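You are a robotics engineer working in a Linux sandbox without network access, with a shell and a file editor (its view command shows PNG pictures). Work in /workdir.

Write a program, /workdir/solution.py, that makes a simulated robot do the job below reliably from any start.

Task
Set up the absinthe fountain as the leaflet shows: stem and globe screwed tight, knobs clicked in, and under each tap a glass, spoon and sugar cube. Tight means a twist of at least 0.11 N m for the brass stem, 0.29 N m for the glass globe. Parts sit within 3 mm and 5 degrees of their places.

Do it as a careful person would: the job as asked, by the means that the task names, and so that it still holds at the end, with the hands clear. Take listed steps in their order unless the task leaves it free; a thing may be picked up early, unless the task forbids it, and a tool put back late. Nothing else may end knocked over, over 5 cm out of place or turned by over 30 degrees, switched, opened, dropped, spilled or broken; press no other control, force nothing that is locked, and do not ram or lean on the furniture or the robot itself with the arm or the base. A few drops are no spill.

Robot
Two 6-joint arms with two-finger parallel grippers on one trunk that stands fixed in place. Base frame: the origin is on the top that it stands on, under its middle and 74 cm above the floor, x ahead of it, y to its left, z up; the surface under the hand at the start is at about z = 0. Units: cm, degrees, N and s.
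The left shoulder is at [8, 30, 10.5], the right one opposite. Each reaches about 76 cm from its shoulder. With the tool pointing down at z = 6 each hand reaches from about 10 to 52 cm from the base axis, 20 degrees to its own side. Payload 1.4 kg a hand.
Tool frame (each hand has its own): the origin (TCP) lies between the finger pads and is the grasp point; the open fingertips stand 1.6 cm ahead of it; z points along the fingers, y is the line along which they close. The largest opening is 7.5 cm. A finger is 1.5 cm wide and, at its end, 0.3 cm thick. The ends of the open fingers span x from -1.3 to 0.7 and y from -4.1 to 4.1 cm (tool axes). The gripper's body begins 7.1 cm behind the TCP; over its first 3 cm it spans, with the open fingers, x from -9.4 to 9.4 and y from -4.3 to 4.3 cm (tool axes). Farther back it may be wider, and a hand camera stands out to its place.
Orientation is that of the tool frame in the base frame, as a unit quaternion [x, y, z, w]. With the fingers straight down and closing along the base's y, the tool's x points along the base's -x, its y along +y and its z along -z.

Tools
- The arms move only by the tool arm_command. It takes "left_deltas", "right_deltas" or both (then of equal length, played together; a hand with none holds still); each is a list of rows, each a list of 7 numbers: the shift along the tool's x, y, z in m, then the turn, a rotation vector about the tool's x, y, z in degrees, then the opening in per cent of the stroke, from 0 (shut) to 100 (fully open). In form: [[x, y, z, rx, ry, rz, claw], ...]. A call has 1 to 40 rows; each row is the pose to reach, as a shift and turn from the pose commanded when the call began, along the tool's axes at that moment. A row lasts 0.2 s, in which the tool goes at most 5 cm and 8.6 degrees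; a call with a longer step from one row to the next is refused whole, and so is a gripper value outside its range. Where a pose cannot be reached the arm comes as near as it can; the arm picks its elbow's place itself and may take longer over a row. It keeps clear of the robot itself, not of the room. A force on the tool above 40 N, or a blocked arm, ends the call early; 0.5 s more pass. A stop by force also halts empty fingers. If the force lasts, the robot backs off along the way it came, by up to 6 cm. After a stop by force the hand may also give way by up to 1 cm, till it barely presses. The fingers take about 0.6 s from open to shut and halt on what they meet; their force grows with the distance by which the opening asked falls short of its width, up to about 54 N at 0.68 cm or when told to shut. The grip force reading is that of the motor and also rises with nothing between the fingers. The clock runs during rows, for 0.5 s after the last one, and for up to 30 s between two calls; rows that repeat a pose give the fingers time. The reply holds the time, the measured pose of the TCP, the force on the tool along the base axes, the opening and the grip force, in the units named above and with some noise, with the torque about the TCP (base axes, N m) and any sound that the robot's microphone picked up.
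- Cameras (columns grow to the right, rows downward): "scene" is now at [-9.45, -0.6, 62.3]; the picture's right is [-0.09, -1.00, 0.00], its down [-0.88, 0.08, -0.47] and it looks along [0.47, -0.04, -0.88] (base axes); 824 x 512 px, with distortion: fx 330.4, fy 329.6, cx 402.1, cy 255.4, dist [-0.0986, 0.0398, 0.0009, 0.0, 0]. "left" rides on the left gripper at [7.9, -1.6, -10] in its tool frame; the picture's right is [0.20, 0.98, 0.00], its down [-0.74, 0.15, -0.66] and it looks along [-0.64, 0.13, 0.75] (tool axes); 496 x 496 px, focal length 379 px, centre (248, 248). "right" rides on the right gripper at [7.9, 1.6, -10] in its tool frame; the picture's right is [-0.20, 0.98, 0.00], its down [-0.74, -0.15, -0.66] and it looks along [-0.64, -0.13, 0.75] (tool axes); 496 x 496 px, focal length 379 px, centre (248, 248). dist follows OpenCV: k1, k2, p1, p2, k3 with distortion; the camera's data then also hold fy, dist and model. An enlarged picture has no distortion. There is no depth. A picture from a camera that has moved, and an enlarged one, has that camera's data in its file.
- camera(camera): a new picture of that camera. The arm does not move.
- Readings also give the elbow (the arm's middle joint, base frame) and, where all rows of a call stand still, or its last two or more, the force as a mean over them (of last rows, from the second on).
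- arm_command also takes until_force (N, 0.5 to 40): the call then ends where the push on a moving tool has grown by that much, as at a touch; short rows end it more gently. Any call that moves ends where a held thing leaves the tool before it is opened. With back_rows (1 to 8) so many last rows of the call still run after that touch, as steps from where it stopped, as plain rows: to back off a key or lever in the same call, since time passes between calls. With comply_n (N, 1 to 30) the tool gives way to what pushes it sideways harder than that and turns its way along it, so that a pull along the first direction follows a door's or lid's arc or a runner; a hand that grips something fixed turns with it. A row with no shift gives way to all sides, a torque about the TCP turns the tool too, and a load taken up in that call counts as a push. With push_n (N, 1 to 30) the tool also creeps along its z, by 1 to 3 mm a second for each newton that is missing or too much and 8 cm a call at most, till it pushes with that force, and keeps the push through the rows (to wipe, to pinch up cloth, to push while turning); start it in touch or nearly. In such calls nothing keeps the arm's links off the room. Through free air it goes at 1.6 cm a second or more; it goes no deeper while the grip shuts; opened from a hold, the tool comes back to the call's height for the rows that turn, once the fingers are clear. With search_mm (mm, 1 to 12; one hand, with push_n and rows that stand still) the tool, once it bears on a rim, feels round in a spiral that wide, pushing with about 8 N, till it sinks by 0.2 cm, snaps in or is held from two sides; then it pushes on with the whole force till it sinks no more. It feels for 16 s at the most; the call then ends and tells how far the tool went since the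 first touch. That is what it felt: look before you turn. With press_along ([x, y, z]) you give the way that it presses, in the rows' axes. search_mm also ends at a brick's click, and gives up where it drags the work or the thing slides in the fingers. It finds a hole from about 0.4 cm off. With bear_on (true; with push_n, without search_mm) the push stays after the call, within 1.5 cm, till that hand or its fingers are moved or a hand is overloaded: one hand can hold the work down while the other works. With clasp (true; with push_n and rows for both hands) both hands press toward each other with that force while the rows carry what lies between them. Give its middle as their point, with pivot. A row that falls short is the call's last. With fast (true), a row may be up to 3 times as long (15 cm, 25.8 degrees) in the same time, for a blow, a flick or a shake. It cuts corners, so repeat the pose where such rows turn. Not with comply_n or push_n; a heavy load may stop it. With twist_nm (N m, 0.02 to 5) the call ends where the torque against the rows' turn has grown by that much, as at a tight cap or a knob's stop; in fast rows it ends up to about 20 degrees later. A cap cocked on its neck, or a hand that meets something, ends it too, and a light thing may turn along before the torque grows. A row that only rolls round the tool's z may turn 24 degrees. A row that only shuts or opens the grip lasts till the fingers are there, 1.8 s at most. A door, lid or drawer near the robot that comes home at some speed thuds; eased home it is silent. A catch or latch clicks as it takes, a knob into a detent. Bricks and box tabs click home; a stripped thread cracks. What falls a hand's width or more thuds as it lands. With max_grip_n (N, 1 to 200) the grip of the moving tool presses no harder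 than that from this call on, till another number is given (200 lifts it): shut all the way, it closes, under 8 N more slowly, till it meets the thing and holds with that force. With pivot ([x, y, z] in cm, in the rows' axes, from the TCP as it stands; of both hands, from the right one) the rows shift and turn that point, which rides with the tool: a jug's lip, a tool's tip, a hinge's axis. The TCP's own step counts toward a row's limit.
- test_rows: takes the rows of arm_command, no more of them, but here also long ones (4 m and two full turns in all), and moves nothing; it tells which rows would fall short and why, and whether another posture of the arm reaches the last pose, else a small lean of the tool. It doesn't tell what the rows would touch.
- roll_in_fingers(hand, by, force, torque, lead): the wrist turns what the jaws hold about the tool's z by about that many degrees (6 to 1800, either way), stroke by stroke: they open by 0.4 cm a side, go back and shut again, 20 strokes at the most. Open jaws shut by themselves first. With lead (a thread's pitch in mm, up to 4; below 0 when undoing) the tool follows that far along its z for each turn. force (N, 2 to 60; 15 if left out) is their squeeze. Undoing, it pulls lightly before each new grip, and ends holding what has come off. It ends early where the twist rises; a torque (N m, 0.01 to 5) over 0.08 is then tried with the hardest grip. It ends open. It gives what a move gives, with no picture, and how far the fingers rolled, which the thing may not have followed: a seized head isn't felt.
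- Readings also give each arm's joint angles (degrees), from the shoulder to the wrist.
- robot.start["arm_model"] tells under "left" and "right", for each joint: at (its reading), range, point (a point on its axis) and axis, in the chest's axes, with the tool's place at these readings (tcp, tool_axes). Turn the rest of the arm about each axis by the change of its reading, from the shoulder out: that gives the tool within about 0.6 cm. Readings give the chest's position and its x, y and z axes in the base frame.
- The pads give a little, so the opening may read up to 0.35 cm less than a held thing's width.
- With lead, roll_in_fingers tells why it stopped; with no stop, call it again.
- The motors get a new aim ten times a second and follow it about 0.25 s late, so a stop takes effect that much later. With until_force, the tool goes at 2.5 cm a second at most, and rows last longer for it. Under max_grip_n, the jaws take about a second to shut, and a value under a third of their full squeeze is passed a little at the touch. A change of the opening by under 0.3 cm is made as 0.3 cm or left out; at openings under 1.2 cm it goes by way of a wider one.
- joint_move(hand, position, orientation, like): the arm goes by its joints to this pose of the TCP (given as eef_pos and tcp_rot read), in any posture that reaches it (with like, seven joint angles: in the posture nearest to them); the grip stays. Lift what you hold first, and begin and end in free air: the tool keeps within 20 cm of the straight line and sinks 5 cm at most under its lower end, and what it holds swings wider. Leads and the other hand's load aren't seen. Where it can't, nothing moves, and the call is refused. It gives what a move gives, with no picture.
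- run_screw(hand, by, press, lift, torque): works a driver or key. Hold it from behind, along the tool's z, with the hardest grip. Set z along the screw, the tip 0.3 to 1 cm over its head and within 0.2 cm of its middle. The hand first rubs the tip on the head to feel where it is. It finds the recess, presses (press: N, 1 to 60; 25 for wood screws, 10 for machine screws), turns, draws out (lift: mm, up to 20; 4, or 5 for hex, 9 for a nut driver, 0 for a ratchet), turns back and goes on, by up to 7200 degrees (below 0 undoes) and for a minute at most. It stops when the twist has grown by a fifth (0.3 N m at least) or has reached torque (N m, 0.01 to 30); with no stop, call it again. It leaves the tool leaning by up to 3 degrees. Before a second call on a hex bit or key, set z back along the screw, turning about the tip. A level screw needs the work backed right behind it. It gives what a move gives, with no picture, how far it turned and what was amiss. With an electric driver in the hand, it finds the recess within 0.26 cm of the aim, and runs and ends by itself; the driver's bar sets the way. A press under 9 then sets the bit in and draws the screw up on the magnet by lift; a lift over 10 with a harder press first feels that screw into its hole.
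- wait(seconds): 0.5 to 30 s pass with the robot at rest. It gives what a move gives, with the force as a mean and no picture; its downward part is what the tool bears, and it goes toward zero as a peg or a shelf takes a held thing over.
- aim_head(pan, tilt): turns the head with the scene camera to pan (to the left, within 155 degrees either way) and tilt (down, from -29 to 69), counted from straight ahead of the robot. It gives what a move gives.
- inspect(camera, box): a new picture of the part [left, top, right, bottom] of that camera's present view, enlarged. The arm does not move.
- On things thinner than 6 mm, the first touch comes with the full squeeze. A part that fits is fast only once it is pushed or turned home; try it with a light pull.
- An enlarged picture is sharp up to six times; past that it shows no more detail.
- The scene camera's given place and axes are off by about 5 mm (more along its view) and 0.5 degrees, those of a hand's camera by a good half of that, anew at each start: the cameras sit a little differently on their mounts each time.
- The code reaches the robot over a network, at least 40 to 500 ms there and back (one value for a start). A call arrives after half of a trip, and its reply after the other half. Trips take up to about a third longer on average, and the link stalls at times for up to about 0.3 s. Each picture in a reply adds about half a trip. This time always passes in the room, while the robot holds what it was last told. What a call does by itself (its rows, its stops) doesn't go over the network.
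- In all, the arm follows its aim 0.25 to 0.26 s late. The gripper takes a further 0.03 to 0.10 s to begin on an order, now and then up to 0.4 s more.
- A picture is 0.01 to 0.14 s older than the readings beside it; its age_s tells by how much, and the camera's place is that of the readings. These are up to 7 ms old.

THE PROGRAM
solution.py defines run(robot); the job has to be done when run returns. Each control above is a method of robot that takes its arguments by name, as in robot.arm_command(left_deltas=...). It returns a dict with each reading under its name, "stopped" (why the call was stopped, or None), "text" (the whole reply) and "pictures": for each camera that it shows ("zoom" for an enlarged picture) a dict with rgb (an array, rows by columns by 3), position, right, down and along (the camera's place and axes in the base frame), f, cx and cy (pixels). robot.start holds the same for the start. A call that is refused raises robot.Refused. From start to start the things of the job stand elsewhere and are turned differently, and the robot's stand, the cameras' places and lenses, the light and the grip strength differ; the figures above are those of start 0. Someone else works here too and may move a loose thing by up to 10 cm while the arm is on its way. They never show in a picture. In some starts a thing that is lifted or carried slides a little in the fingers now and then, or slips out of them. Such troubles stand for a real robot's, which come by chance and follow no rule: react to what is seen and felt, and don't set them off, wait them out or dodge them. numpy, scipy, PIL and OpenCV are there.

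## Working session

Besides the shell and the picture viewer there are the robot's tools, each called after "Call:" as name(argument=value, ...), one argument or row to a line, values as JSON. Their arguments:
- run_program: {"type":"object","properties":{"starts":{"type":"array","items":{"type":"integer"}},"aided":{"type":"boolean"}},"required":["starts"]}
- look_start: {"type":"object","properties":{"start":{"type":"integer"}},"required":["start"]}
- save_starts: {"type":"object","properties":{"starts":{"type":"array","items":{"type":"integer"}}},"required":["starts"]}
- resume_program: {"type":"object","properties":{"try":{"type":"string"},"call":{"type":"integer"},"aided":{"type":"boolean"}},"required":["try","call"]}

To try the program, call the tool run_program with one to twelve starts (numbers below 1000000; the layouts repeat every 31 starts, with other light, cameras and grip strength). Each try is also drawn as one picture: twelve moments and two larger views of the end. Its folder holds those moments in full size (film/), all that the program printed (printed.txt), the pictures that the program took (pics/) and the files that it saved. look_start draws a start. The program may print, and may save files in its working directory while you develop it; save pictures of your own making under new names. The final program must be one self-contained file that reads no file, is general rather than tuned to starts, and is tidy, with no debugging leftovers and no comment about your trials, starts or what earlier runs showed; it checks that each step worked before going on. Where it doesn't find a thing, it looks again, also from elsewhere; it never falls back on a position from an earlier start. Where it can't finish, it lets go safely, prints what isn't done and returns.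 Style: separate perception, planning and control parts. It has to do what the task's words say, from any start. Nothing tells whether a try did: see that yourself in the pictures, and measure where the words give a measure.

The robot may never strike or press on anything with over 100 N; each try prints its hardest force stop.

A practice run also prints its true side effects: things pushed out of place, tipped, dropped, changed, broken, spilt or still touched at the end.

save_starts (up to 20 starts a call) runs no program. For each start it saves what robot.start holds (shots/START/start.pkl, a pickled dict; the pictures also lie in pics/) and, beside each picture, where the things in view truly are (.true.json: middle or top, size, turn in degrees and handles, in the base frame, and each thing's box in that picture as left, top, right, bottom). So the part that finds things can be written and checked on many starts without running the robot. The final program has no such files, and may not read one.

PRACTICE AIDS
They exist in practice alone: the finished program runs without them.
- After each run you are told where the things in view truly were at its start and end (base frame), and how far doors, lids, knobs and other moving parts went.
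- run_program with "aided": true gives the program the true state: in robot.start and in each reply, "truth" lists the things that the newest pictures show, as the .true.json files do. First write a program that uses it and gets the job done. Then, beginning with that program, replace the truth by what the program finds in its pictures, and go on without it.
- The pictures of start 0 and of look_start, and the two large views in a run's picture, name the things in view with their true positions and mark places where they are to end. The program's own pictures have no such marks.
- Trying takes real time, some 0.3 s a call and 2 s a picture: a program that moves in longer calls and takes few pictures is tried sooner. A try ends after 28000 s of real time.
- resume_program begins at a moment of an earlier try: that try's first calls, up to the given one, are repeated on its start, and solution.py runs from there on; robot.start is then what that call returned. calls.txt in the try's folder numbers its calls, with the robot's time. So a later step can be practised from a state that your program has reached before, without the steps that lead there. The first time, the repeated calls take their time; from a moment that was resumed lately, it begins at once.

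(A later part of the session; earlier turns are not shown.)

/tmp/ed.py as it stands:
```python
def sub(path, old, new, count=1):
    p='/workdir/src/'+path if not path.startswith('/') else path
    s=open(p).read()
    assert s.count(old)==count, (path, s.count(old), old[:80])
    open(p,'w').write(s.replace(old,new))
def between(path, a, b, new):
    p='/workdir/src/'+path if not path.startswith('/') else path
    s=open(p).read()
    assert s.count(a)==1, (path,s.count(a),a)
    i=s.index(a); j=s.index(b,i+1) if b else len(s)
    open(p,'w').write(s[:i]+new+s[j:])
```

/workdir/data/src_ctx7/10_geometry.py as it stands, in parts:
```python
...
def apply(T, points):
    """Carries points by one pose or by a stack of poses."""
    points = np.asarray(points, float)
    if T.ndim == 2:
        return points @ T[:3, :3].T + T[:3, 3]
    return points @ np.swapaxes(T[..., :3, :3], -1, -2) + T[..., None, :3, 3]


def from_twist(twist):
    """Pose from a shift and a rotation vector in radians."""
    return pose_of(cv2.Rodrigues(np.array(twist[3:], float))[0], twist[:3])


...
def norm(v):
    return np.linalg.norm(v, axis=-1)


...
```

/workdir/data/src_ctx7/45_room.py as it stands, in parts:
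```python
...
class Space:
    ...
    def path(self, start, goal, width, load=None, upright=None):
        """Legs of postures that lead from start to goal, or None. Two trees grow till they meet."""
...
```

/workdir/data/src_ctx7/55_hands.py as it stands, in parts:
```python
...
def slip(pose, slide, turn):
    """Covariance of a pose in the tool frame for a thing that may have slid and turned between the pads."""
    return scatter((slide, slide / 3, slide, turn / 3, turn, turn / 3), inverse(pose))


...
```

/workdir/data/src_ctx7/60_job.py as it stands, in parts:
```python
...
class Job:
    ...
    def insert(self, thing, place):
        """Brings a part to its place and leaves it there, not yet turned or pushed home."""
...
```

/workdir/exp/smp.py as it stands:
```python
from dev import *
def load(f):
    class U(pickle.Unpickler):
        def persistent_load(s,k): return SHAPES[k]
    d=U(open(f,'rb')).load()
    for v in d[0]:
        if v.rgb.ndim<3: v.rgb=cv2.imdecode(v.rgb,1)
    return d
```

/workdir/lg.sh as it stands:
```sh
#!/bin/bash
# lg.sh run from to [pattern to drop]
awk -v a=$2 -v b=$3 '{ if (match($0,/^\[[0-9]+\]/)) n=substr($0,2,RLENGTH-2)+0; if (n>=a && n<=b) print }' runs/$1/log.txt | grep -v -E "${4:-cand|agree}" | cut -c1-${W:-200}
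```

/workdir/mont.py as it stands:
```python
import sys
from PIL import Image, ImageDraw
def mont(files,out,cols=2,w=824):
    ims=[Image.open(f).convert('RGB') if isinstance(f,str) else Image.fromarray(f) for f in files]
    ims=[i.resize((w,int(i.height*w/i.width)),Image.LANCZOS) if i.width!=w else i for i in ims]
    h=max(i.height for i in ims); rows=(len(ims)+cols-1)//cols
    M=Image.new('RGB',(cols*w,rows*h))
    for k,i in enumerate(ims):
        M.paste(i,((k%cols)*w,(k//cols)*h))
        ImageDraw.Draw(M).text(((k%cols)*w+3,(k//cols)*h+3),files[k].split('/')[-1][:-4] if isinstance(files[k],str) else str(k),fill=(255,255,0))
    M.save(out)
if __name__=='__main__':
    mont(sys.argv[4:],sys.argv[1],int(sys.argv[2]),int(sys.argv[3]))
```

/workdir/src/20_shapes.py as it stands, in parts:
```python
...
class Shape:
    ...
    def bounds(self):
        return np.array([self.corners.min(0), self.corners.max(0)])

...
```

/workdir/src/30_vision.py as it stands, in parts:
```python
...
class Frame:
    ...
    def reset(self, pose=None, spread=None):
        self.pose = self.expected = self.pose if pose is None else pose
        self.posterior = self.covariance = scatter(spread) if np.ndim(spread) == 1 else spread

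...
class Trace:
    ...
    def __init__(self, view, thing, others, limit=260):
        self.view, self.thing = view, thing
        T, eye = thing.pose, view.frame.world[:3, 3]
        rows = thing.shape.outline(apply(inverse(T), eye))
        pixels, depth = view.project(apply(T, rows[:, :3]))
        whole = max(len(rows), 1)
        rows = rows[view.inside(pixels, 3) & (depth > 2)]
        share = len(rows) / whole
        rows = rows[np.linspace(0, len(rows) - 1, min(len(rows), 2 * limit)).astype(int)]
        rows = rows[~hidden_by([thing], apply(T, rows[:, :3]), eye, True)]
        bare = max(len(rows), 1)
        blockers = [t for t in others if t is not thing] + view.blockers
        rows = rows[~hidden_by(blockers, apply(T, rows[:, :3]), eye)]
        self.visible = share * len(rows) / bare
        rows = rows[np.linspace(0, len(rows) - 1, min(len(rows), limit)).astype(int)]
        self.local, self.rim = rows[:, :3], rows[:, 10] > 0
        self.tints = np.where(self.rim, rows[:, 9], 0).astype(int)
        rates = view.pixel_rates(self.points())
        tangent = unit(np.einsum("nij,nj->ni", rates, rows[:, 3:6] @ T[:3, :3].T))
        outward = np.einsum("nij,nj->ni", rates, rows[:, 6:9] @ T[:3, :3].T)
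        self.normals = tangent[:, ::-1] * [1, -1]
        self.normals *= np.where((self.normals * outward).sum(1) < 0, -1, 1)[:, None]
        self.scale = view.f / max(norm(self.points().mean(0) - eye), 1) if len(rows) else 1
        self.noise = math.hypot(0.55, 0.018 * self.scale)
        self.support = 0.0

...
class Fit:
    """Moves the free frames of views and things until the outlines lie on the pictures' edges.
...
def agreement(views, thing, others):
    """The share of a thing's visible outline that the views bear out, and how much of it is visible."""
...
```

View /workdir/pics/m.png

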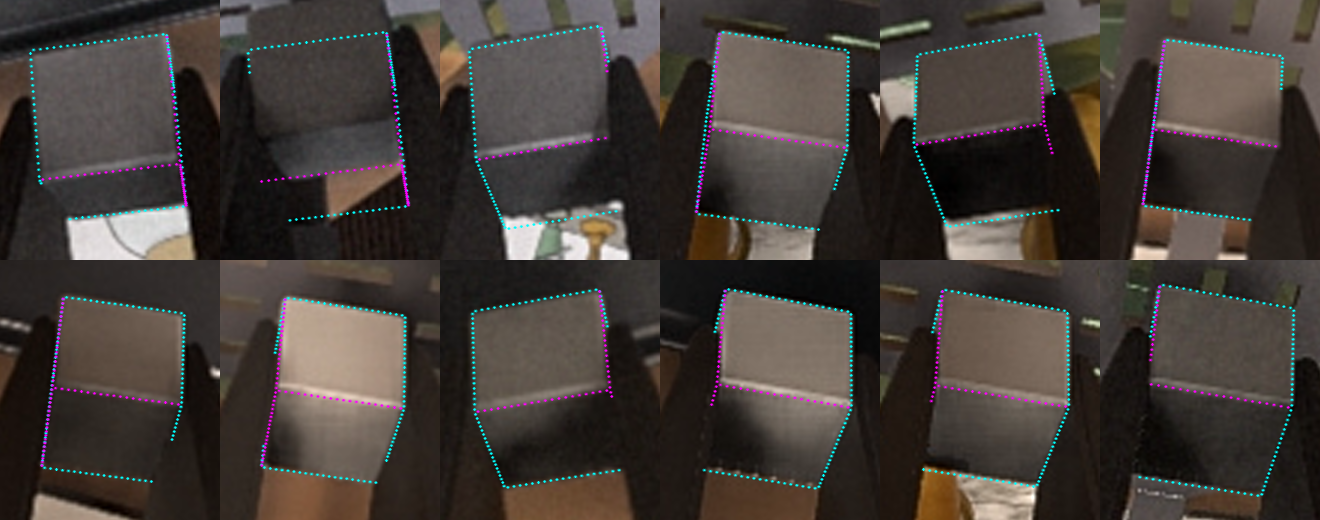

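```bash
cd /workdir && grep -n "len(trace) >= 12\|len(t) >= 12\|len(trace) < 12\|len(trace)" src/*.py; sed -n 1,162p src/35_search.py
```

```text
src/30_vision.py:249:        self.traces = [t for t in self.traces if len(t) >= 12]
src/30_vision.py:279:        pick = np.linspace(0, len(trace) - 1, min(len(trace), 110)).astype(int)
src/30_vision.py:311:                weight = trust * min(1, 40 / len(trace)) / trace.noise ** 2
src/30_vision.py:320:        if len(trace) >= 12:
src/30_vision.py:324:            if len(trace) < 12:
src/30_vision.py:328:        if len(trace) >= 12 and trace.support >= least_support:
src/30_vision.py:341:        if len(trace) >= 12 and trace.rim.any():
src/35_search.py:148:    if len(trace) < 12 or trace.visible < 0.4:


# ------------------------------------------------------------------------------------------------
# Perception: searching pictures for things
# ------------------------------------------------------------------------------------------------

def ramp(value, none, full):
    return np.clip((value - none) / (full - none), 0, 1)


def table_colour(view):
    """The table's colour in a view: the middle one of the brownish colours."""
    colours = np.log(view.blurred(0.7)[::4, ::4].reshape(-1, 3) + 8)
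    red, yellow = -np.diff(colours).T
    brown = (red > 0.12) & (yellow > 0.1) & (yellow < 2 * red)
    return np.median(colours[brown] if brown.mean() > 0.03 else colours, 0)


def tint_maps(view, table):
    """How much each pixel looks like each tint, "none" being the bare table.

    Colours count from the table's, so that the light and the camera's cast drop out.
    """
    level = np.log(view.blurred(0.7) + 8) - table
    light, red, yellow = level.mean(2), level[..., 0] - level[..., 1], level[..., 1] - level[..., 2]
    grey = ramp(red, -0.08, -0.16) * ramp(yellow, -0.06, -0.15)
    greenish = ramp(red + 0.15 * light, -0.13, -0.22)
    maps = {"none": ramp(np.abs(red), 0.16, 0.11) * ramp(np.abs(yellow), 0.18, 0.13) * ramp(light, -0.9, -0.6),
            "brass": ramp(yellow - 0.9 * red, 0.16, 0.28) * (1 - greenish),
            "green": greenish * ramp(yellow, -0.09, -0.02),
            "white": grey * ramp(light, -0.1, 0.3),
            "steel": grey * ramp(light, -0.3, 0),
            "clear": ramp(red, -0.06, -0.13) * ramp(yellow, 0, -0.08) * ramp(light, 0.7, 0.5),
            "dark": grey * ramp(light, 0.1, -0.15),
            "wood": ramp(yellow, 0.06, 0.13) * ramp(red, -0.03, 0.02) * ramp(yellow, 0.38, 0.28)}
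    return np.array([maps[name] for name in TINTS])


def tint_at(maps, tints, pixels):
    columns, rows = np.moveaxis(pixels.astype(int), -1, 0)
    kept_rows, kept_columns = rows.clip(0, maps.shape[1] - 1), columns.clip(0, maps.shape[2] - 1)
    return maps[tints, kept_rows, kept_columns] * (kept_rows == rows) * (kept_columns == columns)


def grain(kind):
    """The step in which a thing's place is searched for."""
    return 0.8 if kind == "globe" else max(0.45, np.ptp(SHAPES[kind].bounds, axis=0).max() / 32)


@functools.cache
def silhouette(kind, toward_eye):
    """Points just inside and just outside a thing's silhouette as seen from afar, and the tints inside."""
    sight = unit(toward_eye)
    rows = SHAPES[kind].outline(200 * sight)
    rows = rows[rows[:, 10] > 0]
    rows = rows[np.linspace(0, len(rows) - 1, 90).astype(int)]
    across = unit(np.cross(rows[:, 3:6], sight))
    across *= grain(kind) * np.sign((across * rows[:, 6:9]).sum(1, keepdims=True))
    inner, outer = rows[:, :3] - 0.7 * across, rows[:, :3] + 1.1 * across
    bare = ~hidden_by([Thing(kind, Frame())], outer - 50 * sight, 1e4 * sight)
    return np.array([inner[bare], outer[bare]]), rows[bare, 9].astype(int)


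def contrasts(view, maps, kind, pose, shifts):
    """How well the colours show a thing's silhouette when it is shifted from a pose by each of the shifts."""
    eye = apply(inverse(pose), view.frame.world[:3, 3] - shifts.mean(0)) - SHAPES[kind].bounds.mean(0)
    probes, tints = silhouette(kind, tuple(np.round(7 * unit(eye))))
    scores, alive = np.zeros(len(shifts)), np.arange(len(shifts))
    for every in (6, 1):
        pixels = view.project(apply(pose, probes[:, ::every]) + shifts[alive, None, None])[0]
        inner, outer = np.moveaxis(tint_at(maps, tints[::every], pixels), 1, 0)
        scores[alive] = (inner * (1 - 0.9 * outer)).mean(1)
        alive = np.flatnonzero(scores > 0.2)
    return scores


def floor_under(spots, things):
    """The height on which a part would lie at each spot."""
    heights = np.zeros(len(spots))
    for thing in things:
        if thing.kind in FLOORS:
            local = apply(inverse(thing.pose), spots)[:, :2]
            heights[(np.abs(local) < thing.shape.bounds[1, :2]).all(1)] = FLOORS[thing.kind]
    return heights


def sightings(view, maps, kind, attitudes, area, known, count=6):
    """The likeliest poses at which a view may show a thing. The area is given by two corners."""
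    shape, step, eye, found = SHAPES[kind], grain(kind), view.frame.world[:3, 3], []
    spots = np.stack(np.meshgrid(*[np.arange(*limits, step) for limits in np.transpose(area)], 0), -1).reshape(-1, 3)
    spots[:, 2] = floor_under(spots, known) if kind in PARTS and kind != "spoon" else 0
    main_tint = np.bincount(silhouette(kind, (3, 3, 6))[1]).argmax()
    blur = max(0.6, 0.3 * np.median(np.ptp(shape.bounds, axis=0))) * view.f / norm(eye - spots.mean(0))
    nearby = cv2.GaussianBlur(maps[main_tint], (0, 0), blur)[None]
    for attitude in attitudes:
        middles = spots + apply(attitude, shape.bounds.mean(0))
        chosen = np.flatnonzero(tint_at(nearby, 0, view.project(middles)[0]) > 0.1)
        chosen = chosen[~hidden_by(view.blockers, middles[chosen], eye)]
        for thing in known:
            chosen = chosen[thing.shape.distance(apply(inverse(thing.pose), middles[chosen])) > -0.1]
        period = 360 // len(TURNS[kind]) if abs(attitude[2, 2]) > 0.99 else 360
        turn = min(70 * step / norm(apply(attitude, shape.corners)[:, :2]).max(), 20)
        poses = rot_z(np.arange(0, period, turn)) @ attitude
        cells = np.unique(np.round(4 * unit(eye - middles[chosen])), axis=0, return_inverse=True)[1].ravel()
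        for cell in np.unique(cells):
            shifts = spots[chosen[cells == cell]]
            scores = np.array([contrasts(view, maps, kind, pose, shifts) for pose in poses])
            for i, j in zip(*np.unravel_index(np.argsort(-scores, axis=None)[:150], scores.shape)):
                if scores[i, j] > 0.25:
                    found.append((scores[i, j], Thing(kind, Frame(shift(*shifts[j]) @ poses[i]))))
    kept, passed = [], []
    for _, thing in sorted(found, key=lambda item: -item[0]):
        if len(kept) < count and not any(alike(kind, thing.pose, pose, 6 * step, 50) for pose in passed):
            passed.append(thing.pose)
            kept += [] if intrudes(thing, known, 1 + step) else [thing]
    return kept


def intrudes(thing, others, depth):
    """Whether a thing and another would stick into each other, by this depth or with a good part."""
    for other in others:
        apart = norm(other.middle - thing.middle)
        for a, b in ((thing, other), (other, thing)) if apart < 45 else ():
            gaps = b.shape.distance(apply(inverse(b.pose) @ a.pose, a.shape.skin))
            if gaps.min() < -depth or (gaps < -0.1 * depth).mean() > 0.3 or (a.kind == b.kind and apart < 1.4):
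                return True
    return False


def misfit(kind, pose, goal):
    """Distance and angle between two poses of a thing, leaving out turns that change nothing."""
    middle = SHAPES[kind].bounds.mean(0)
    if len(TURNS[kind]) > 4:
        angle = lean(inverse(goal) @ pose)
    else:
        angle = min(gap(pose, goal @ turn)[1] for turn in TURNS[kind])
    return norm(apply(pose, middle) - apply(goal, middle)), angle


def alike(kind, pose, other, distance, angle):
    apart, turned = misfit(kind, pose, other)
    return apart < distance and turned < angle


def likeness(view, maps, thing, others):
    """How well a view shows a thing: by its colours, and by edges all round it with the right tint inside."""
    trace, eye = Trace(view, thing, others), view.frame.world[:3, 3]
    if len(trace) < 12 or trace.visible < 0.4:
        return 0.0
    trace.find_edges(4 * trace.noise + 2)
    points, step = trace.points(), 0.6 * grain(thing.kind)
    pixels, across = view.project(points)[0], max(1.5, step * trace.scale) * trace.normals
    beside = points + step * trace.normals @ view.frame.world[:3, :2].T
    bare = trace.rim & ~hidden_by([thing], beside + 30 * unit(beside - eye), eye)
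    tinted = tint_at(maps, trace.tints, pixels - across) * (1 - 0.7 * tint_at(maps, trace.tints, pixels + 1.6 * across))
    scores = trace.misses(1.2 * trace.noise)[1] * (0.25 + 0.75 * tinted)
    sides = np.argsort(np.arctan2(*(pixels - pixels.mean(0))[bare].T))
    if len(sides) < 10:
        return 0.0
    worst = min(scores[bare][side].mean() for side in np.array_split(sides, 5))
    edges = scores[bare].mean() * (0.7 + 0.3 * min(1, 2.5 * worst)) * min(1, 0.5 + 0.7 * trace.visible)
    return (edges + contrasts(view, maps, thing.kind, thing.pose, np.zeros((1, 3)))[0]) / 2
```

```bash
cd /workdir && ./py - <<'E'
from ed import *
sub('30_vision.py','''        self.visible = share * len(rows) / bare
''','''        self.visible = share * len(rows) / bare
        length = in_view * thing.shape.spacing * len(rows) / probed
        self.usable = len(rows) >= 12 and length > 4.5   # a shorter scrap would fit any edge
''')
sub('30_vision.py','''        share = len(rows) / whole
        rows = rows[np.linspace(0, len(rows) - 1, min(len(rows), 2 * limit)).astype(int)]
''','''        in_view, probed = len(rows), np.clip(len(rows), 1, 2 * limit)
        rows = rows[np.linspace(0, in_view - 1, min(in_view, probed)).astype(int)]
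''')
sub('30_vision.py','self.visible = share * len(rows) / bare','self.visible = in_view / whole * len(rows) / bare')
sub('30_vision.py','if len(t) >= 12]','if t.usable]')
sub('30_vision.py','if len(trace) >= 12:','if trace.usable:')
sub('30_vision.py','if len(trace) < 12:','if not trace.usable:')
sub('30_vision.py','if len(trace) >= 12 and trace.support','if trace.usable and trace.support')
sub('30_vision.py','if len(trace) >= 12 and trace.rim','if trace.usable and trace.rim')
sub('35_search.py','if len(trace) < 12 or','if not trace.usable or')
E
cat > exp/rv.py <<'E'
import sys; sys.path.insert(0,'exp')
from smp import *
part=int(sys.argv[1]); out=[]; rng=np.random.default_rng(part)
for f in sorted(glob.glob('runs/046*/smp/*.pkl'))[part::2]:
    views,thing,others,spread,tr,held=load(f)
    if not held: continue
    fr=thing.frame; p0=fr.pose
    if norm((thing.middle-tr))>0.33: continue
    ends=np.array([[0,0,thing.shape.bounds[0,2]],thing.shape.bounds.mean(0)*[0,0,1]])
    err=lambda: norm(apply(fr.pose,ends)-apply(p0,ends)).max()
    for k in (0,.5,1,2):
        tw=k*rng.normal(size=6)*np.array([.3,.02,.3,.003,.087,.003]); start=from_twist(tw)@p0
        fr.reset(start,slip(start,.08,1)); Fit([(v,thing) for v in views],others); start=fr.pose
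        row=dict(f=f,kind=thing.kind,k=k,st=[(err(),[agreement([v],thing,others) for v in views])])
        for factor in (1,3):
            fr.reset(start,spread*factor**2); Fit([(v,thing) for v in views],others)
            row['st'].append((err(),[agreement([v],thing,others) for v in views]))
            fr.reset(fr.pose,spread/4); Fit([(v,thing) for v in views],others)
            row['st'].append((err(),[agreement([v],thing,others) for v in views]))
        out.append(row)
pickle.dump(out,open(f'data/rv{part}.pkl','wb'))
E
export OMP_NUM_THREADS=1 OPENBLAS_NUM_THREADS=1; (timeout 570 ./py exp/rv.py 0 & timeout 570 ./py exp/rv.py 1; wait); ls -la data/rv*
```

```text
-rw-r--r-- 1 agent agent 229406 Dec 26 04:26 data/rv0.pkl
-rw-r--r-- 1 agent agent 232966 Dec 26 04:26 data/rv1.pkl
```

```bash
cd /workdir && cat > exp/rv2.py <<'E'
import pickle,numpy as np,collections,itertools
R=sum((pickle.load(open(f'data/rv{i}.pkl','rb')) for i in (0,1)),[])
def tot(a): s=sum(x[1] for x in a); return sum(x[0]*x[1] for x in a)/max(s,1e-6),s
def decide(r,floor,g1,g2,second):
    e,(b,s)=r['st'][0][0],tot(r['st'][0][1])
    for i,good,g in ((1,.85,g1),(3,.55,g2)):
        if b<good:
            e2,a=r['st'][i+second]; b2,s2=tot(a)
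            if b2>max(b+g,floor) and s2>.8*s: e,b,s=e2,b2,s2
    return e,b
print(len(R))
for floor,(g1,g2),second in itertools.product((.62,.5,.4),((.1,.15),(.06,.1),(.03,.06)),(0,1)):
    c=collections.Counter()
    for r in R:
        e,b=decide(r,floor,g1,g2,second); c[r['kind']]+=e>.2; c['k%s'%r['k']]+=e>.2
    print(floor,g1,second,sum(v for k,v in c.items() if k[:2] in('k0','k1','k2')),dict(sorted(c.items())))
print('none',sum(r['st'][0][0]>.2 for r in R),'oracle',sum(min(s[0] for s in r['st'])>.2 for r in R),collections.Counter(r['kind'] for r in R))
for kind in sorted({r['kind'] for r in R}):
    d=np.array([decide(r,.4,.06,.1,1) for r in R if r['kind']==kind]); print(kind,'good',np.percentile(d[d[:,0]<.2,1],[1,10,50]).round(2),'bad',np.sort(d[d[:,0]>.25,1]).round(2))
E
./py exp/rv2.py
```

```text
1008
0.62 0.1 0 89 {'crossarm': np.int64(0), 'cube': np.int64(28), 'glass': np.int64(7), 'globe': np.int64(18), 'k0': np.int64(2), 'k0.5': np.int64(4), 'k1': np.int64(25), 'k2': np.int64(58), 'knob': np.int64(20), 'lid': np.int64(2), 'spoon': np.int64(8), 'stem': np.int64(6)}
0.62 0.1 1 84 {'crossarm': np.int64(0), 'cube': np.int64(28), 'glass': np.int64(7), 'globe': np.int64(18), 'k0': np.int64(2), 'k0.5': np.int64(5), 'k1': np.int64(23), 'k2': np.int64(54), 'knob': np.int64(19), 'lid': np.int64(1), 'spoon': np.int64(5), 'stem': np.int64(6)}
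0.62 0.06 0 84 {'crossarm': np.int64(0), 'cube': np.int64(27), 'glass': np.int64(6), 'globe': np.int64(18), 'k0': np.int64(2), 'k0.5': np.int64(5), 'k1': np.int64(23), 'k2': np.int64(54), 'knob': np.int64(18), 'lid': np.int64(1), 'spoon': np.int64(8), 'stem': np.int64(6)}
0.62 0.06 1 80 {'crossarm': np.int64(0), 'cube': np.int64(27), 'glass': np.int64(7), 'globe': np.int64(18), 'k0': np.int64(2), 'k0.5': np.int64(5), 'k1': np.int64(22), 'k2': np.int64(51), 'knob': np.int64(17), 'lid': np.int64(0), 'spoon': np.int64(5), 'stem': np.int64(6)}
0.62 0.03 0 83 {'crossarm': np.int64(0), 'cube': np.int64(26), 'glass': np.int64(6), 'globe': np.int64(18), 'k0': np.int64(3), 'k0.5': np.int64(5), 'k1': np.int64(23), 'k2': np.int64(52), 'knob': np.int64(19), 'lid': np.int64(1), 'spoon': np.int64(8), 'stem': np.int64(5)}
0.62 0.03 1 78 {'crossarm': np.int64(0), 'cube': np.int64(26), 'glass': np.int64(6), 'globe': np.int64(18), 'k0': np.int64(3), 'k0.5': np.int64(5), 'k1': np.int64(21), 'k2': np.int64(49), 'knob': np.int64(18), 'lid': np.int64(0), 'spoon': np.int64(5), 'stem': np.int64(5)}
0.5 0.1 0 82 {'crossarm': np.int64(0), 'cube': np.int64(28), 'glass': np.int64(8), 'globe': np.int64(9), 'k0': np.int64(2), 'k0.5': np.int64(4), 'k1': np.int64(23), 'k2': np.int64(53), 'knob': np.int64(21), 'lid': np.int64(2), 'spoon': np.int64(8), 'stem': np.int64(6)}
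0.5 0.1 1 75 {'crossarm': np.int64(0), 'cube': np.int64(28), 'glass': np.int64(7), 'globe': np.int64(9), 'k0': np.int64(2), 'k0.5': np.int64(5), 'k1': np.int64(21), 'k2': np.int64(47), 'knob': np.int64(19), 'lid': np.int64(1), 'spoon': np.int64(5), 'stem': np.int64(6)}
0.5 0.06 0 77 {'crossarm': np.int64(0), 'cube': np.int64(27), 'glass': np.int64(7), 'globe': np.int64(8), 'k0': np.int64(2), 'k0.5': np.int64(5), 'k1': np.int64(21), 'k2': np.int64(49), 'knob': np.int64(20), 'lid': np.int64(1), 'spoon': np.int64(8), 'stem': np.int64(6)}
0.5 0.06 1 70 {'crossarm': np.int64(0), 'cube': np.int64(27), 'glass': np.int64(7), 'globe': np.int64(8), 'k0': np.int64(2), 'k0.5': np.int64(5), 'k1': np.int64(20), 'k2': np.int64(43), 'knob': np.int64(17), 'lid': np.int64(0), 'spoon': np.int64(5), 'stem': np.int64(6)}
0.5 0.03 0 75 {'crossarm': np.int64(0), 'cube': np.int64(26), 'glass': np.int64(7), 'globe': np.int64(7), 'k0': np.int64(3), 'k0.5': np.int64(5), 'k1': np.int64(20), 'k2': np.int64(47), 'knob': np.int64(21), 'lid': np.int64(1), 'spoon': np.int64(8), 'stem': np.int64(5)}
0.5 0.03 1 67 {'crossarm': np.int64(0), 'cube': np.int64(26), 'glass': np.int64(6), 'globe': np.int64(6), 'k0': np.int64(3), 'k0.5': np.int64(5), 'k1': np.int64(18), 'k2': np.int64(41), 'knob': np.int64(19), 'lid': np.int64(0), 'spoon': np.int64(5), 'stem': np.int64(5)}
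0.4 0.1 0 85 {'crossarm': np.int64(0), 'cube': np.int64(28), 'glass': np.int64(8), 'globe': np.int64(12), 'k0': np.int64(2), 'k0.5': np.int64(4), 'k1': np.int64(23), 'k2': np.int64(56), 'knob': np.int64(21), 'lid': np.int64(2), 'spoon': np.int64(8), 'stem': np.int64(6)}
0.4 0.1 1 76 {'crossarm': np.int64(0), 'cube': np.int64(28), 'glass': np.int64(7), 'globe': np.int64(10), 'k0': np.int64(2), 'k0.5': np.int64(5), 'k1': np.int64(21), 'k2': np.int64(48), 'knob': np.int64(19), 'lid': np.int64(1), 'spoon': np.int64(5), 'stem': np.int64(6)}
0.4 0.06 0 78 {'crossarm': np.int64(0), 'cube': np.int64(27), 'glass': np.int64(7), 'globe': np.int64(9), 'k0': np.int64(2), 'k0.5': np.int64(5), 'k1': np.int64(21), 'k2': np.int64(50), 'knob': np.int64(20), 'lid': np.int64(1), 'spoon': np.int64(8), 'stem': np.int64(6)}
0.4 0.06 1 70 {'crossarm': np.int64(0), 'cube': np.int64(27), 'glass': np.int64(7), 'globe': np.int64(8), 'k0': np.int64(2), 'k0.5': np.int64(5), 'k1': np.int64(20), 'k2': np.int64(43), 'knob': np.int64(17), 'lid': np.int64(0), 'spoon': np.int64(5), 'stem': np.int64(6)}
0.4 0.03 0 75 {'crossarm': np.int64(0), 'cube': np.int64(26), 'glass': np.int64(7), 'globe': np.int64(7), 'k0': np.int64(3), 'k0.5': np.int64(5), 'k1': np.int64(20), 'k2': np.int64(47), 'knob': np.int64(21), 'lid': np.int64(1), 'spoon': np.int64(8), 'stem': np.int64(5)}
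0.4 0.03 1 67 {'crossarm': np.int64(0), 'cube': np.int64(26), 'glass': np.int64(6), 'globe': np.int64(6), 'k0': np.int64(3), 'k0.5': np.int64(5), 'k1': np.int64(18), 'k2': np.int64(41), 'knob': np.int64(19), 'lid': np.int64(0), 'spoon': np.int64(5), 'stem': np.int64(5)}
none 275 oracle 39 Counter({'cube': 184, 'knob': 184, 'glass': 176, 'spoon': 172, 'stem': 108, 'crossarm': 64, 'globe': 64, 'lid': 56})
crossarm good [0.72 0.73 0.75] bad []
cube good [0.63 0.66 0.73] bad [0.25 0.39 0.41 0.42 0.43 0.5  0.54 0.56 0.57 0.58 0.6  0.61 0.61 0.68
 0.68 0.7  0.7  0.76 0.77 0.78 0.78 0.78 0.82]
glass good [0.71 0.73 0.76] bad [0.6  0.71 0.75]
globe good [0.51 0.52 0.59] bad [0.32 0.4  0.45 0.45 0.51 0.51 0.53 0.54]
knob good [0.67 0.69 0.77] bad [0.18 0.18 0.32 0.35 0.56 0.62 0.65 0.68 0.69 0.72 0.74 0.77 0.82 0.83
 0.83]
lid good [0.63 0.63 0.71] bad []
spoon good [0.63 0.67 0.75] bad [0.29 0.45 0.5 ]
stem good [0.71 0.71 0.76] bad [0.55 0.62 0.63]
```

```bash
cd /workdir && ./py - <<'E'
from dev import *
mont([f'runs/046_start5/fits/{n:04d}.jpg' for n in (716,722)]+[f'runs/046_start5/fits/{n:04d}.jpg' for n in (718,721)],'pics/m.png',2,700)
E
```

```text
(no output)
```

View /workdir/pics/m.png

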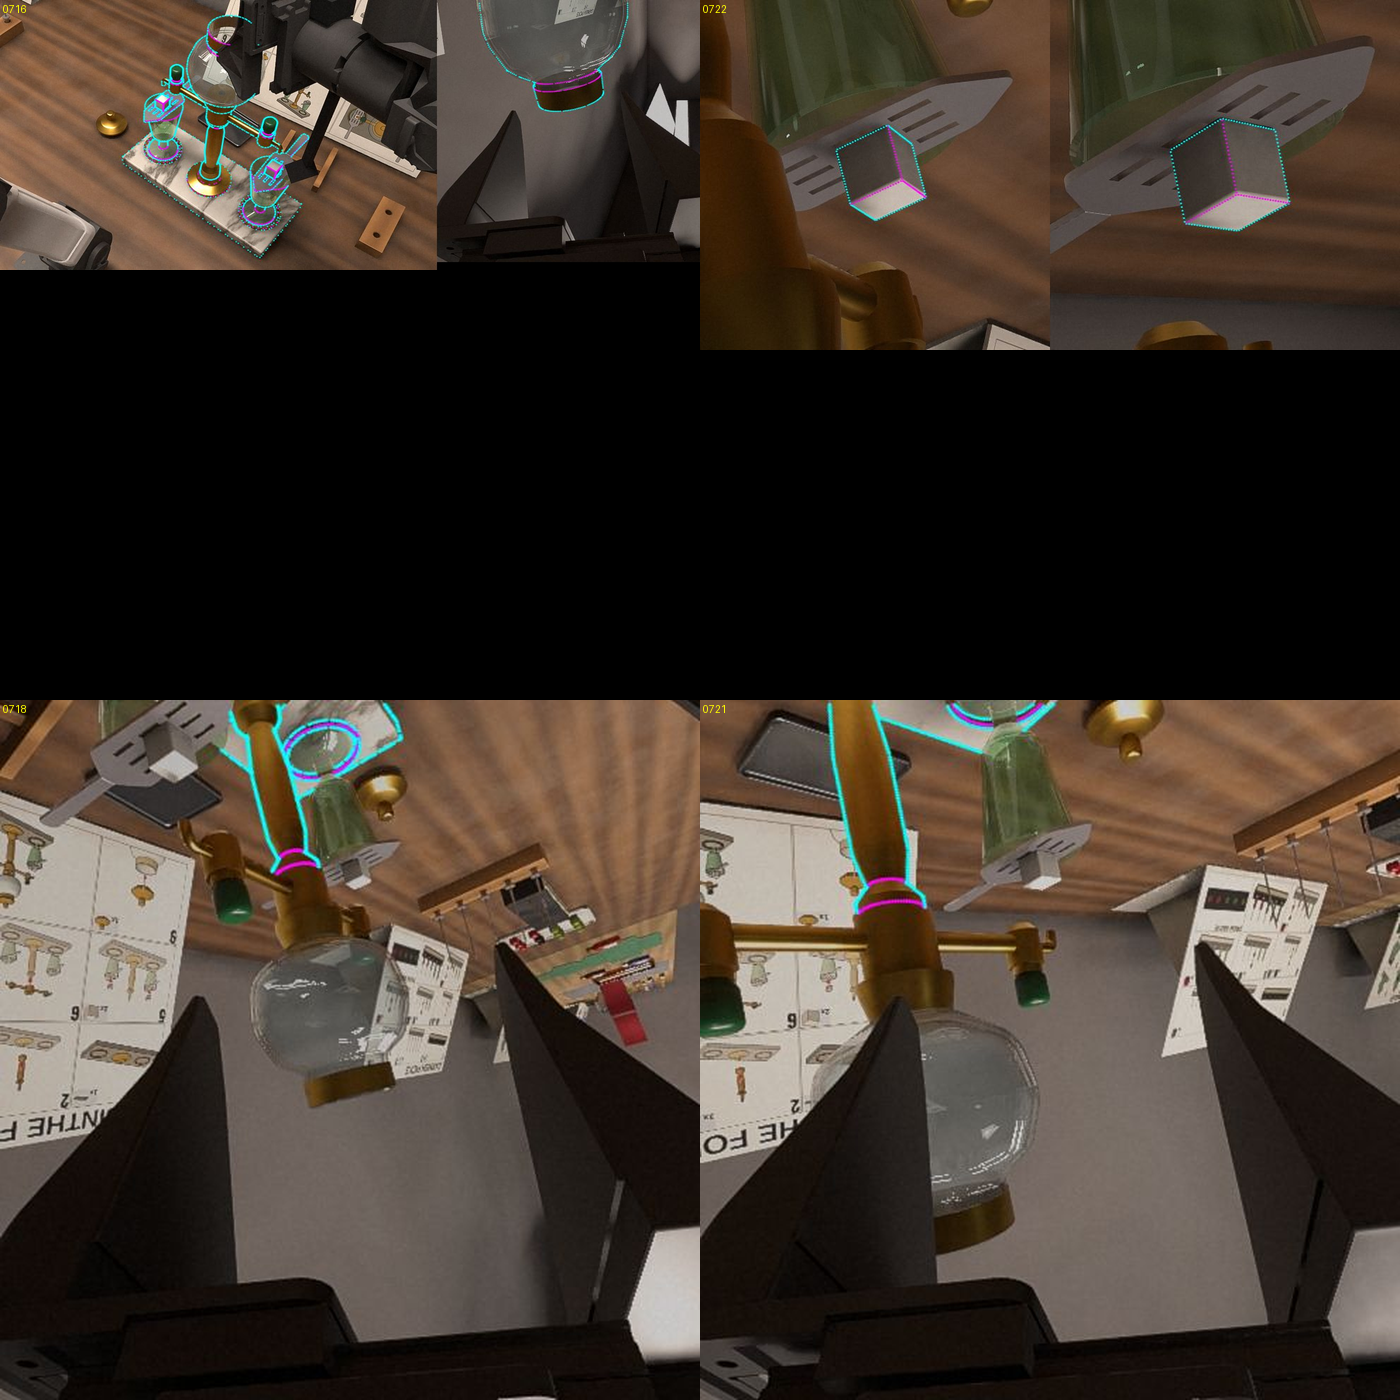

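```bash
cd /workdir && grep -l "left the tool" runs/*/log.txt; for f in $(grep -l "left the tool" runs/*/log.txt); do grep -B4 -m1 "left the tool" $f | cut -c1-150; done; W=200 ./lg.sh 046_start1 42 75 'cand|agree|ease' | head -24;  W=200 ./lg.sh 046_start1 405 412 'cand|agree|revise|^   ' ; W=200 ./lg.sh 046_start4 390 445 'cand|agree|revise|^   '
```

```text
runs/042_start2/log.txt
runs/042_start5/log.txt
runs/046_start1/log.txt
[459]       agree crossarm 0.77 seen 1.49
[459]    fit 0.2s crossarm 0.71/0.80 mv 0.02,0.1;
[459]       agree crossarm 0.78 seen 1.49
[459] carry left goal[31.3 11.7 16.2]
[460] stopped: stopped in row 6 (left hand): the held thing left the tool; the commanded pose is now the measured one
[522] park right
[522] take crossarm[ 44.8 -22.9   1.5] left tilt 50 at [ 0.6 -0.6  3.2]
[522] reach crossarm[ 44.8 -22.9   1.5] left tilt 50 at [ 0.6 -0.6  3.2] 
[527]    fit 0.4s crossarm 0.74/0.76 mv 0.21,0.4; tool [ 0.39  0.    0.23 -0.08  0.51 -0.03]
[534] stopped: stopped in row 5 (left hand): the held thing left the tool; the commanded pose is now the measured one
[665]       agree lid 0.75 seen 1.54
[665]       agree lid 0.75 seen 1.54
[665]     revise lid 0.75 seen 1.54  est-true [ 0.45 -0.06  0.03] w 1.44
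[665] carry left goal[23.4 -2.5 29.7]
[666] stopped: stopped in row 6 (left hand): the held thing left the tool; the commanded pose is now the measured one
[46]    fit 0.3s stem 0.86/0.85 mv 0.20,0.1; tool [-0.51 -0.21  0.21  0.39 -0.47  0.24]
[52]   ^ at fill>insert>bring>take>shut_on
[52] SETBACK the fingers shut to 2.74 cm, which is not the stem's width
[52] let_go right
[54] == PLACE stem cpu 38
[54] park left
[54] take stem[ 37.6 -41.8   1.5] right tilt 54 at [-0.4  0.   9.1]
[54] reach stem[ 37.6 -41.8   1.5] right tilt 54 at [-0.4  0.   9.1] 
[57]    fit 0.3s stem 0.82/0.83 mv 0.63,1.6; tool [ 0.06  0.06 -0.04  0.04  0.32 -0.  ]
[60]    width 2.7
[64]    fit 0.2s stem 0.86/0.84 mv 0.21,1.5; tool [-0.   -0.02  0.01 -0.01 -0.08 -0.02]
[64]     revise stem 0.84 seen 1.12  est-true [-0.13 -0.01  0.  ] w 2.7
[64] carry right goal[23.5 -2.5  4.4]
[66] line_up right goal[23.5 -2.5  4.4] 1.15 
[70]    fit 0.3s base 0.70/0.84 mv 0.01,0.1; stem 0.74/0.80 mv 0.25,1.3; tool [ 0.14 -0.15 -0.11  0.07  0.02 -0.13]
[70]     revise stem 0.78 seen 0.99 MOVED 0.08,0.1 est-true [ 0.03 -0.17  0.05] w 2.7
[405]    fit 1.6s base 0.81/0.85 mv 0.02,0.2; stem 0.55/0.82 mv 0.03,0.2; glass 0.75/0.00 mv 0.03,0.2; glass 0.70/0.63 mv 0.15,0.2; spoon 0.68/0.00 mv 0.02,0.2; spoon 0.74/0.60 mv 0.02,0.2; cube 0.68/
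[405]
[405] == PLACE knob cpu 80
[405] park left
[405] take knob[11.8 -9.9  0.9] right tilt 62 at [-1.1  0.   3.3]
[405] reach knob[11.8 -9.9  0.9] right tilt 62 at [-1.1  0.   3.3] 
[405]   ^ at fill>insert>bring>take>reach>travel
[405] SETBACK the right arm has no clear way
[405] rise right 3.00
[406] == PLACE knob cpu 93
[406] park left
[406] take knob[11.8 -9.9  0.9] right tilt 62 at [-1.1 -0.2  3.3]
[406] reach knob[11.8 -9.9  0.9] right tilt 62 at [-1.1 -0.2  3.3] 
[409]    fit 0.3s knob 0.86/0.84 mv 0.05,0.1; tool [-0.24 -0.1   0.01  0.1  -0.34  0.  ]
[390]    fit 1.5s base 0.85/0.88 mv 0.02,0.1; stem 0.63/0.83 mv 0.04,0.1; glass 0.66/0.56 mv 0.02,1.0; glass 0.65/0.00 mv 0.05,0.1; spoon 0.79/0.61 mv 0.02,0.3; spoon 0.69/0.00 mv 0.03,0.1; cube 0.59/
[390]
[390] == PLACE knob cpu 69
[390] park left
[390] take knob[ 25.6 -26.8   0.9] right tilt 62 at [-0.9  0.   3.2]
[390] reach knob[ 25.6 -26.8   0.9] right tilt 62 at [-0.9  0.   3.2] 
[393]    fit 0.3s knob 0.84/0.83 mv 0.11,0.1; tool [-0.35  0.   -0.15 -0.04 -0.43  0.02]
[400]    width 1.62
[404]    fit 0.2s knob 0.83/0.86 mv 0.22,2.4; tool [-0.04  0.02 -0.08 -0.06 -0.03  0.1 ]
[404] carry right goal[ 22.1 -15.1  17.2]
[405] line_up right goal[ 22.1 -15.1  17.2] 1.70  0.05
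[407]    fit 0.5s base 0.89/0.00 mv 0.01,0.1; stem 0.61/0.76 mv 0.02,0.1; crossarm 0.64/0.60 mv 0.06,0.4; knob 0.72/0.74 mv 0.22,0.8; tool [ 0.02 -0.01 -0.17  0.33  0.09  0.17]
[414]    fit 0.5s base 0.83/0.00 mv 0.01,0.0; stem 0.62/0.82 mv 0.01,0.1; crossarm 0.66/0.70 mv 0.01,0.1; knob 0.72/0.78 mv 0.16,0.6; tool [ 0.04  0.03 -0.17  0.48  0.05 -0.1 ]
[421]    fit 0.5s base 0.85/0.00 mv 0.00,0.0; stem 0.63/0.81 mv 0.01,0.0; crossarm 0.66/0.70 mv 0.00,0.0; knob 0.67/0.80 mv 0.15,0.4; tool [ 0.01  0.06 -0.14  0.38  0.06 -0.07]
[421] lower right goal[ 22.1 -15.1  17.3] 1.20
[425] lower right goal[ 22.1 -15.1  17.3] 0.70
[430] lower right goal[ 22.1 -15.1  17.3] 0.20
[432] let_go right
[433]   ^ at fill>insert>let_go>glide>line
[433] SETBACK a straight move is out of reach
[433] let_go right
[434] == PLACE knob cpu 75
[434] park left
[434] take knob[ 34.2 -10.7   0.9] right tilt 78 at [-1.2 -0.2  3. ]
[434] reach knob[ 34.2 -10.7   0.9] right tilt 78 at [-1.2 -0.2  3. ] 
[437]    fit 0.3s knob 0.72/0.83 mv 0.10,0.6; tool [-0.22 -0.01 -0.04  0.04 -0.28  0.04]
[444]    width 1.62
```

```bash
cd /workdir && cat src/45_room.py; sed -n 330,400p src/20_shapes.py
```

```text
# ------------------------------------------------------------------------------------------------
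# Planning: clearance and paths
# ------------------------------------------------------------------------------------------------

TRAVEL_GAP = 1.5     # kept from everything on the way
FAR = 4.0            # clearances are not told apart beyond this
EFFORT = np.array([0.5, 0.5, 0.4, 0.25, 0.2, 0.12])   # cm that a degree of each joint may move the hand
POLE = Thing("pole", Frame(), Shape().solid(rod((0, 0, 0), (0, 0, 3), 6))
             .solid(np.vstack([rod((0, 0, 0), (0, 0, 30), 3.5), rod((-9, 0, 55), (-9, 0, 70), 9)])))


def fence(x, y, height=200):
    return Thing("fence", Frame(), Shape().solid(box_corners(x, y, (-10, height))))


REACH = np.array([(-3, -105), (71, 105)])        # two corners of the area in which the arms work
UNSEEN = fence((14, 200), (-200, 200), 11)       # where parts may stand that are not found yet


def link_balls():
    rows = []
    for link, a, b, radius in LINKS:
        count = int(norm(np.subtract(b, a)) / radius) + 2
        rows.append((link, np.linspace(a, b, count), np.full(count, radius)))
    return rows


LINK_BALLS = link_balls()


def distances(things, points, radii, floor=0):
    """The least distance from each row of balls to the things and the table."""
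    least = np.minimum((points[..., 2] - radii).min(-1) - floor, FAR)
    low, high = (points - radii[:, None]).min(1) - FAR, (points + radii[:, None]).max(1) + FAR
    for thing in things:
        corners = thing.corners()
        rows = np.flatnonzero(((low < corners.max(0)) & (high > corners.min(0))).all(1))
        if len(rows):
            local = apply(inverse(thing.pose), points[rows])
            outside = np.maximum(np.maximum(thing.shape.bounds[0] - local, local - thing.shape.bounds[1]), 0)
            boxed = norm(outside) - radii
            row, ball = np.nonzero(boxed < least[rows, None].clip(0.01))
            found = thing.shape.distance(local[row, ball]) - radii[ball]
            np.minimum.at(least, rows[row], np.where(outside[row, ball].any(1),
                                                     np.maximum(found, boxed[row, ball]), found))
    return least


class Space:
    """The free space of one arm among things that stand still."""

    def __init__(self, arm, things):
        self.arm, self.things = arm, list(things) + [POLE]

    def clearance(self, q, width, load=None):
        """For each posture, the least distance of the arm, and of a load's points, from anything."""
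        q = np.atleast_2d(q)
        result = np.full(len(q), -9.0)
        good = joint_room(q) > 0
        if not good.any():
            return result
        frames = self.arm.links(q[good])
        balls = [finger_balls(round(width, 1)), hand_balls(self.arm.side)]
        balls = np.vstack(balls + ([] if load is None else [np.column_stack([load, np.zeros(len(load))])]))
        hand, radii = apply(frames[-1], balls[:, :3]), balls[:, 3]
        links = [apply(frames[link], centres) for link, centres, _ in LINK_BALLS]
        limbs = np.concatenate([links[0][:, 2:]] + links[1:], 1)
        limb_radii = np.concatenate([r for _, _, r in LINK_BALLS])[2:]
        from_shoulder = apply(inverse(frames[1]), hand)
        from_shoulder[..., 2] -= from_shoulder[..., 2].clip(0, UPPER_ARM[2])
        result[good] = np.min([distances(self.things + [self.arm.pedestal], hand, radii),
                               distances(self.things, limbs, limb_radii) - 0.5,
                               (norm(from_shoulder) - radii).min(1) - LINKS[0][3]], 0)
        for snag in self.arm.snags:
            result = np.minimum(result, norm((q - snag) * EFFORT) / 2 - 0.3)
        return result

    def shades(self, q, point, eye):
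        """In which postures the arm hides a point from an eye."""
        frames, hand = self.arm.links(q), hand_balls(self.arm.side)
        centres = [apply(frames[-1], hand[:, :3])] + [apply(frames[link], c) for link, c, _ in LINK_BALLS]
        radii = np.concatenate([hand[:, 3]] + [r for _, _, r in LINK_BALLS])
        return (norm(np.cross(np.concatenate(centres, 1) - point, unit(eye - point))) < radii + 0.5).any(1)

    def levelled(self, q, upright):
        """Postures near q in which a way given in the tool frame points straight up."""
        if upright is None:
            return q
        T = self.arm.tool(q)
        way = T[:, :3, :3] @ upright
        turn = unit(np.cross(way, UP)) * np.arccos(way[:, 2:].clip(-1, 1))
        T[:, :3, :3] = Rotation.from_rotvec(turn).as_matrix() @ T[:, :3, :3]
        return self.arm.solve(T)

    def leg(self, a, b, upright):
        """Postures from a to b, close enough together for a check."""
        share = np.linspace(0, 1, int(np.abs(b - a) @ EFFORT) + 3)[:, None]
        q = a + share * (b - a)
        level = self.levelled(q, upright)
        return level + (1 - share) * (a - level[0]) + share * (b - level[-1])

    def path(self, start, goal, width, load=None, upright=None):
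        """Legs of postures that lead from start to goal, or None. Two trees grow till they meet."""
        random, ends = np.random.default_rng(0), np.array([start, goal])
        end_gaps, end_points = self.clearance(ends, width, load), self.arm.tool(ends)[:, :3, 3]

        def stretch(a, b):
            """The free beginning of the leg from a to b, and whether that is all of it."""
            q = self.leg(a, b, upright)
            away = norm(self.arm.tool(q)[:, None, :3, 3] - end_points)
            needed = np.minimum((end_gaps - 0.15 + 0.25 * away).min(1), TRAVEL_GAP)
            free = (self.clearance(q[1:], width, load) >= needed[1:]) & (np.abs(np.diff(q, axis=0)).max(1) < 20)
            return (q, True) if free.all() else (q[:free.argmin() + 1], False)

        def nearest(tree, q):
            return tree[norm((np.array([branch[-1] for branch in tree]) - q) * EFFORT).argmin()]

        if stretch(start, goal)[1]:
            return [self.leg(start, goal, upright)]
        trees, routes = ([[start]], [[goal]]), []
        for turn in range(900):
            if len(routes) >= (4 if turn < 150 else 1):
                break
            tree, other = trees[turn % 2], trees[1 - turn % 2]
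            targets = start + (random.random((12, 1)) * 1.6 - 0.3).clip(0, 1) * (goal - start)
            targets += random.normal(size=(12, 6)) * random.random((12, 1)) * [35, 25, 25, 35, 30, 30]
            targets[:, 1] -= 25 * random.random(12)
            targets = self.levelled(targets.clip(LOWER + 4, UPPER - 4), upright)
            target = targets[(self.clearance(targets, width, load) > TRAVEL_GAP + 1).argmax()]
            branch = nearest(tree, target)
            q, whole = stretch(branch[-1], target)
            if not whole and (len(q) < 5 or not stretch(branch[-1], target := q[len(q) * 2 // 3])[1]):
                continue
            tree.append(branch + [target])
            for facing in (other[0], nearest(other, target)):
                if stretch(target, facing[-1])[1]:
                    routes.append((tree[-1] + facing[::-1])[::-1 if turn % 2 else 1])
                    break
        for route in routes:
            for i in range(len(route)):
                j = next((j for j in range(len(route) - 1, i + 1, -1) if stretch(route[i], route[j])[1]), i + 1)
                del route[i + 1:j]
        best = min(routes, key=lambda r: (norm(np.diff(r, axis=0) * EFFORT) + 6).sum(), default=None)
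        return best and [self.leg(a, b, upright) for a, b in zip(best, best[1:])]
    for degrees in leans:
        down = -rot_y(degrees)[2, :3]
        down = planes[(planes[:, :3] @ down).argmax(), :3]
        pose = rot_y(math.degrees(math.atan2(math.hypot(*down[:2]), -down[2])))
        middle = apply(pose, shape.bounds.mean(0))
        poses.append(shift(-middle[0], -middle[1], -apply(pose, shape.corners)[:, 2].min()) @ pose)
    return poses


# How each thing may lie on the table; the first way is the usual one.
RESTS = {kind: [np.eye(4)] for kind in SHAPES} | {kind: resting_poses(SHAPES[kind], leans) for kind, leans in {
    "stem": (90, 0), "knob": (90,), "glass": (0, 90)}.items()}
RESTS["spoon"].insert(0, shift(0, 0, REST_HEIGHT))

# The heights at which things lie on other things.
FLOORS = {"base": SLAB_TOP, "dish": DISH_FLOOR}

# Cross sections of a finger in the tool frame: z, the two limits of x, and the two limits of y
# counted from the gripping face.
FINGER = np.array([[-6.5, 0.78, -9.4, 0.6, 2.7], [-5, 0.78, -6.7, 0.42, 2.3], [-3, 0.79, -4.41, 0.19, 1.47],
                   [-1.5, 0.8, -3.08, 0.1, 0.8], [0, 0.76, -1.72, 0.01, 0.53], [1, 0.76, -0.85, 0, 0.34],
                   [1.6, 0.7, -0.35, 0.01, 0.28]])
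OPENING = 7.5


@functools.cache
def fingers_shape(width):
    shape = Shape(0.1)
    for side in (1, -1):
        shape.loft([[(x, side * (width / 2 + y), z) for x, y in ((a, c), (a, d), (b, d), (b, c))][::side]
                    for z, a, b, c, d in FINGER[1:]], "dark")
    return shape


@functools.cache
def finger_balls(width):
    """Balls (x, y, z, radius) that fill both fingers."""
    balls = []
    for z in (1.45, 1.0, 0.5, -0.1, -0.9, -1.8, -2.9, -4.1, -5.2, -6.3):
        front, back, inner, outer = (np.interp(z, FINGER[:, 0], FINGER[:, i]) for i in range(1, 5))
        radius = (outer - inner) / 2
        for x in np.linspace(front - radius, back + radius, int((front - back) / (3.2 * radius)) + 1):
            balls += [(x, side * (width / 2 + inner + radius), z, radius) for side in (1, -1)]
    return np.array(balls)


def hand_balls(side):
    """Balls that fill the gripper's body, its motor and its camera."""
    body = [(x, y, -7.8, 1.8) for x in (-8.2, -5.6, -3, -0.4) for y in (-4, -1.4, 1.4, 4)]
    motor = [(-4.4, 0, z, 3.6) for z in (-11.5, -14.5, -17.5, -20)] + [(-8.3, 0, -10.2, 2)]
    stalk = [(x, -0.15 * side * (x + 2), -12.3, 1.1) for x in (0.5, 2.8, 5.1)]
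    return np.array(body + motor + stalk + [(8.7, -1.75 * side, -11.3, 2.5)])


PALM = Shape().solid(box_corners((-9.4, 0.9), (-5, 5), (-9, -6.2))).solid(rod((-4.4, 0, -9), (-4.4, 0, -20), 3.2))


def lens_mount_shape(side):
    shape = Shape().solid(rod((-1.6, 0, -12.5), (7, -1.5 * side, -12), 0.7))
    return shape.solid(rod((8.7, -1.75 * side, -13.2), (8.7, -1.75 * side, -9.8), 2))


# The links of an arm as rods in their own frames: link, one end, the other end, radius.
LINKS = [(1, (0, 0, 0), (0, 0, 26.4), 4.1), (2, (-6, 0, 3), (-6, 0, 24.5), 3.9),
         (2, (0, -1.7, 0), (0, 1.7, 0), 4.4), (2, (-6, -1.7, 1.5), (-6, 1.7, 1.5), 4.2),
         (3, (0, 0, 0), (0, 0, 7.4), 4.3), (3, (-4.5, 0, 6.6), (-8, 0, 7), 4.1)]
PEDESTAL = Shape().solid(rod((0, 0, -10.5), (0, 0, 4), 5.5)).solid(box_corners((-6, 6), (-10, 10), (-10.5, -9)))
```

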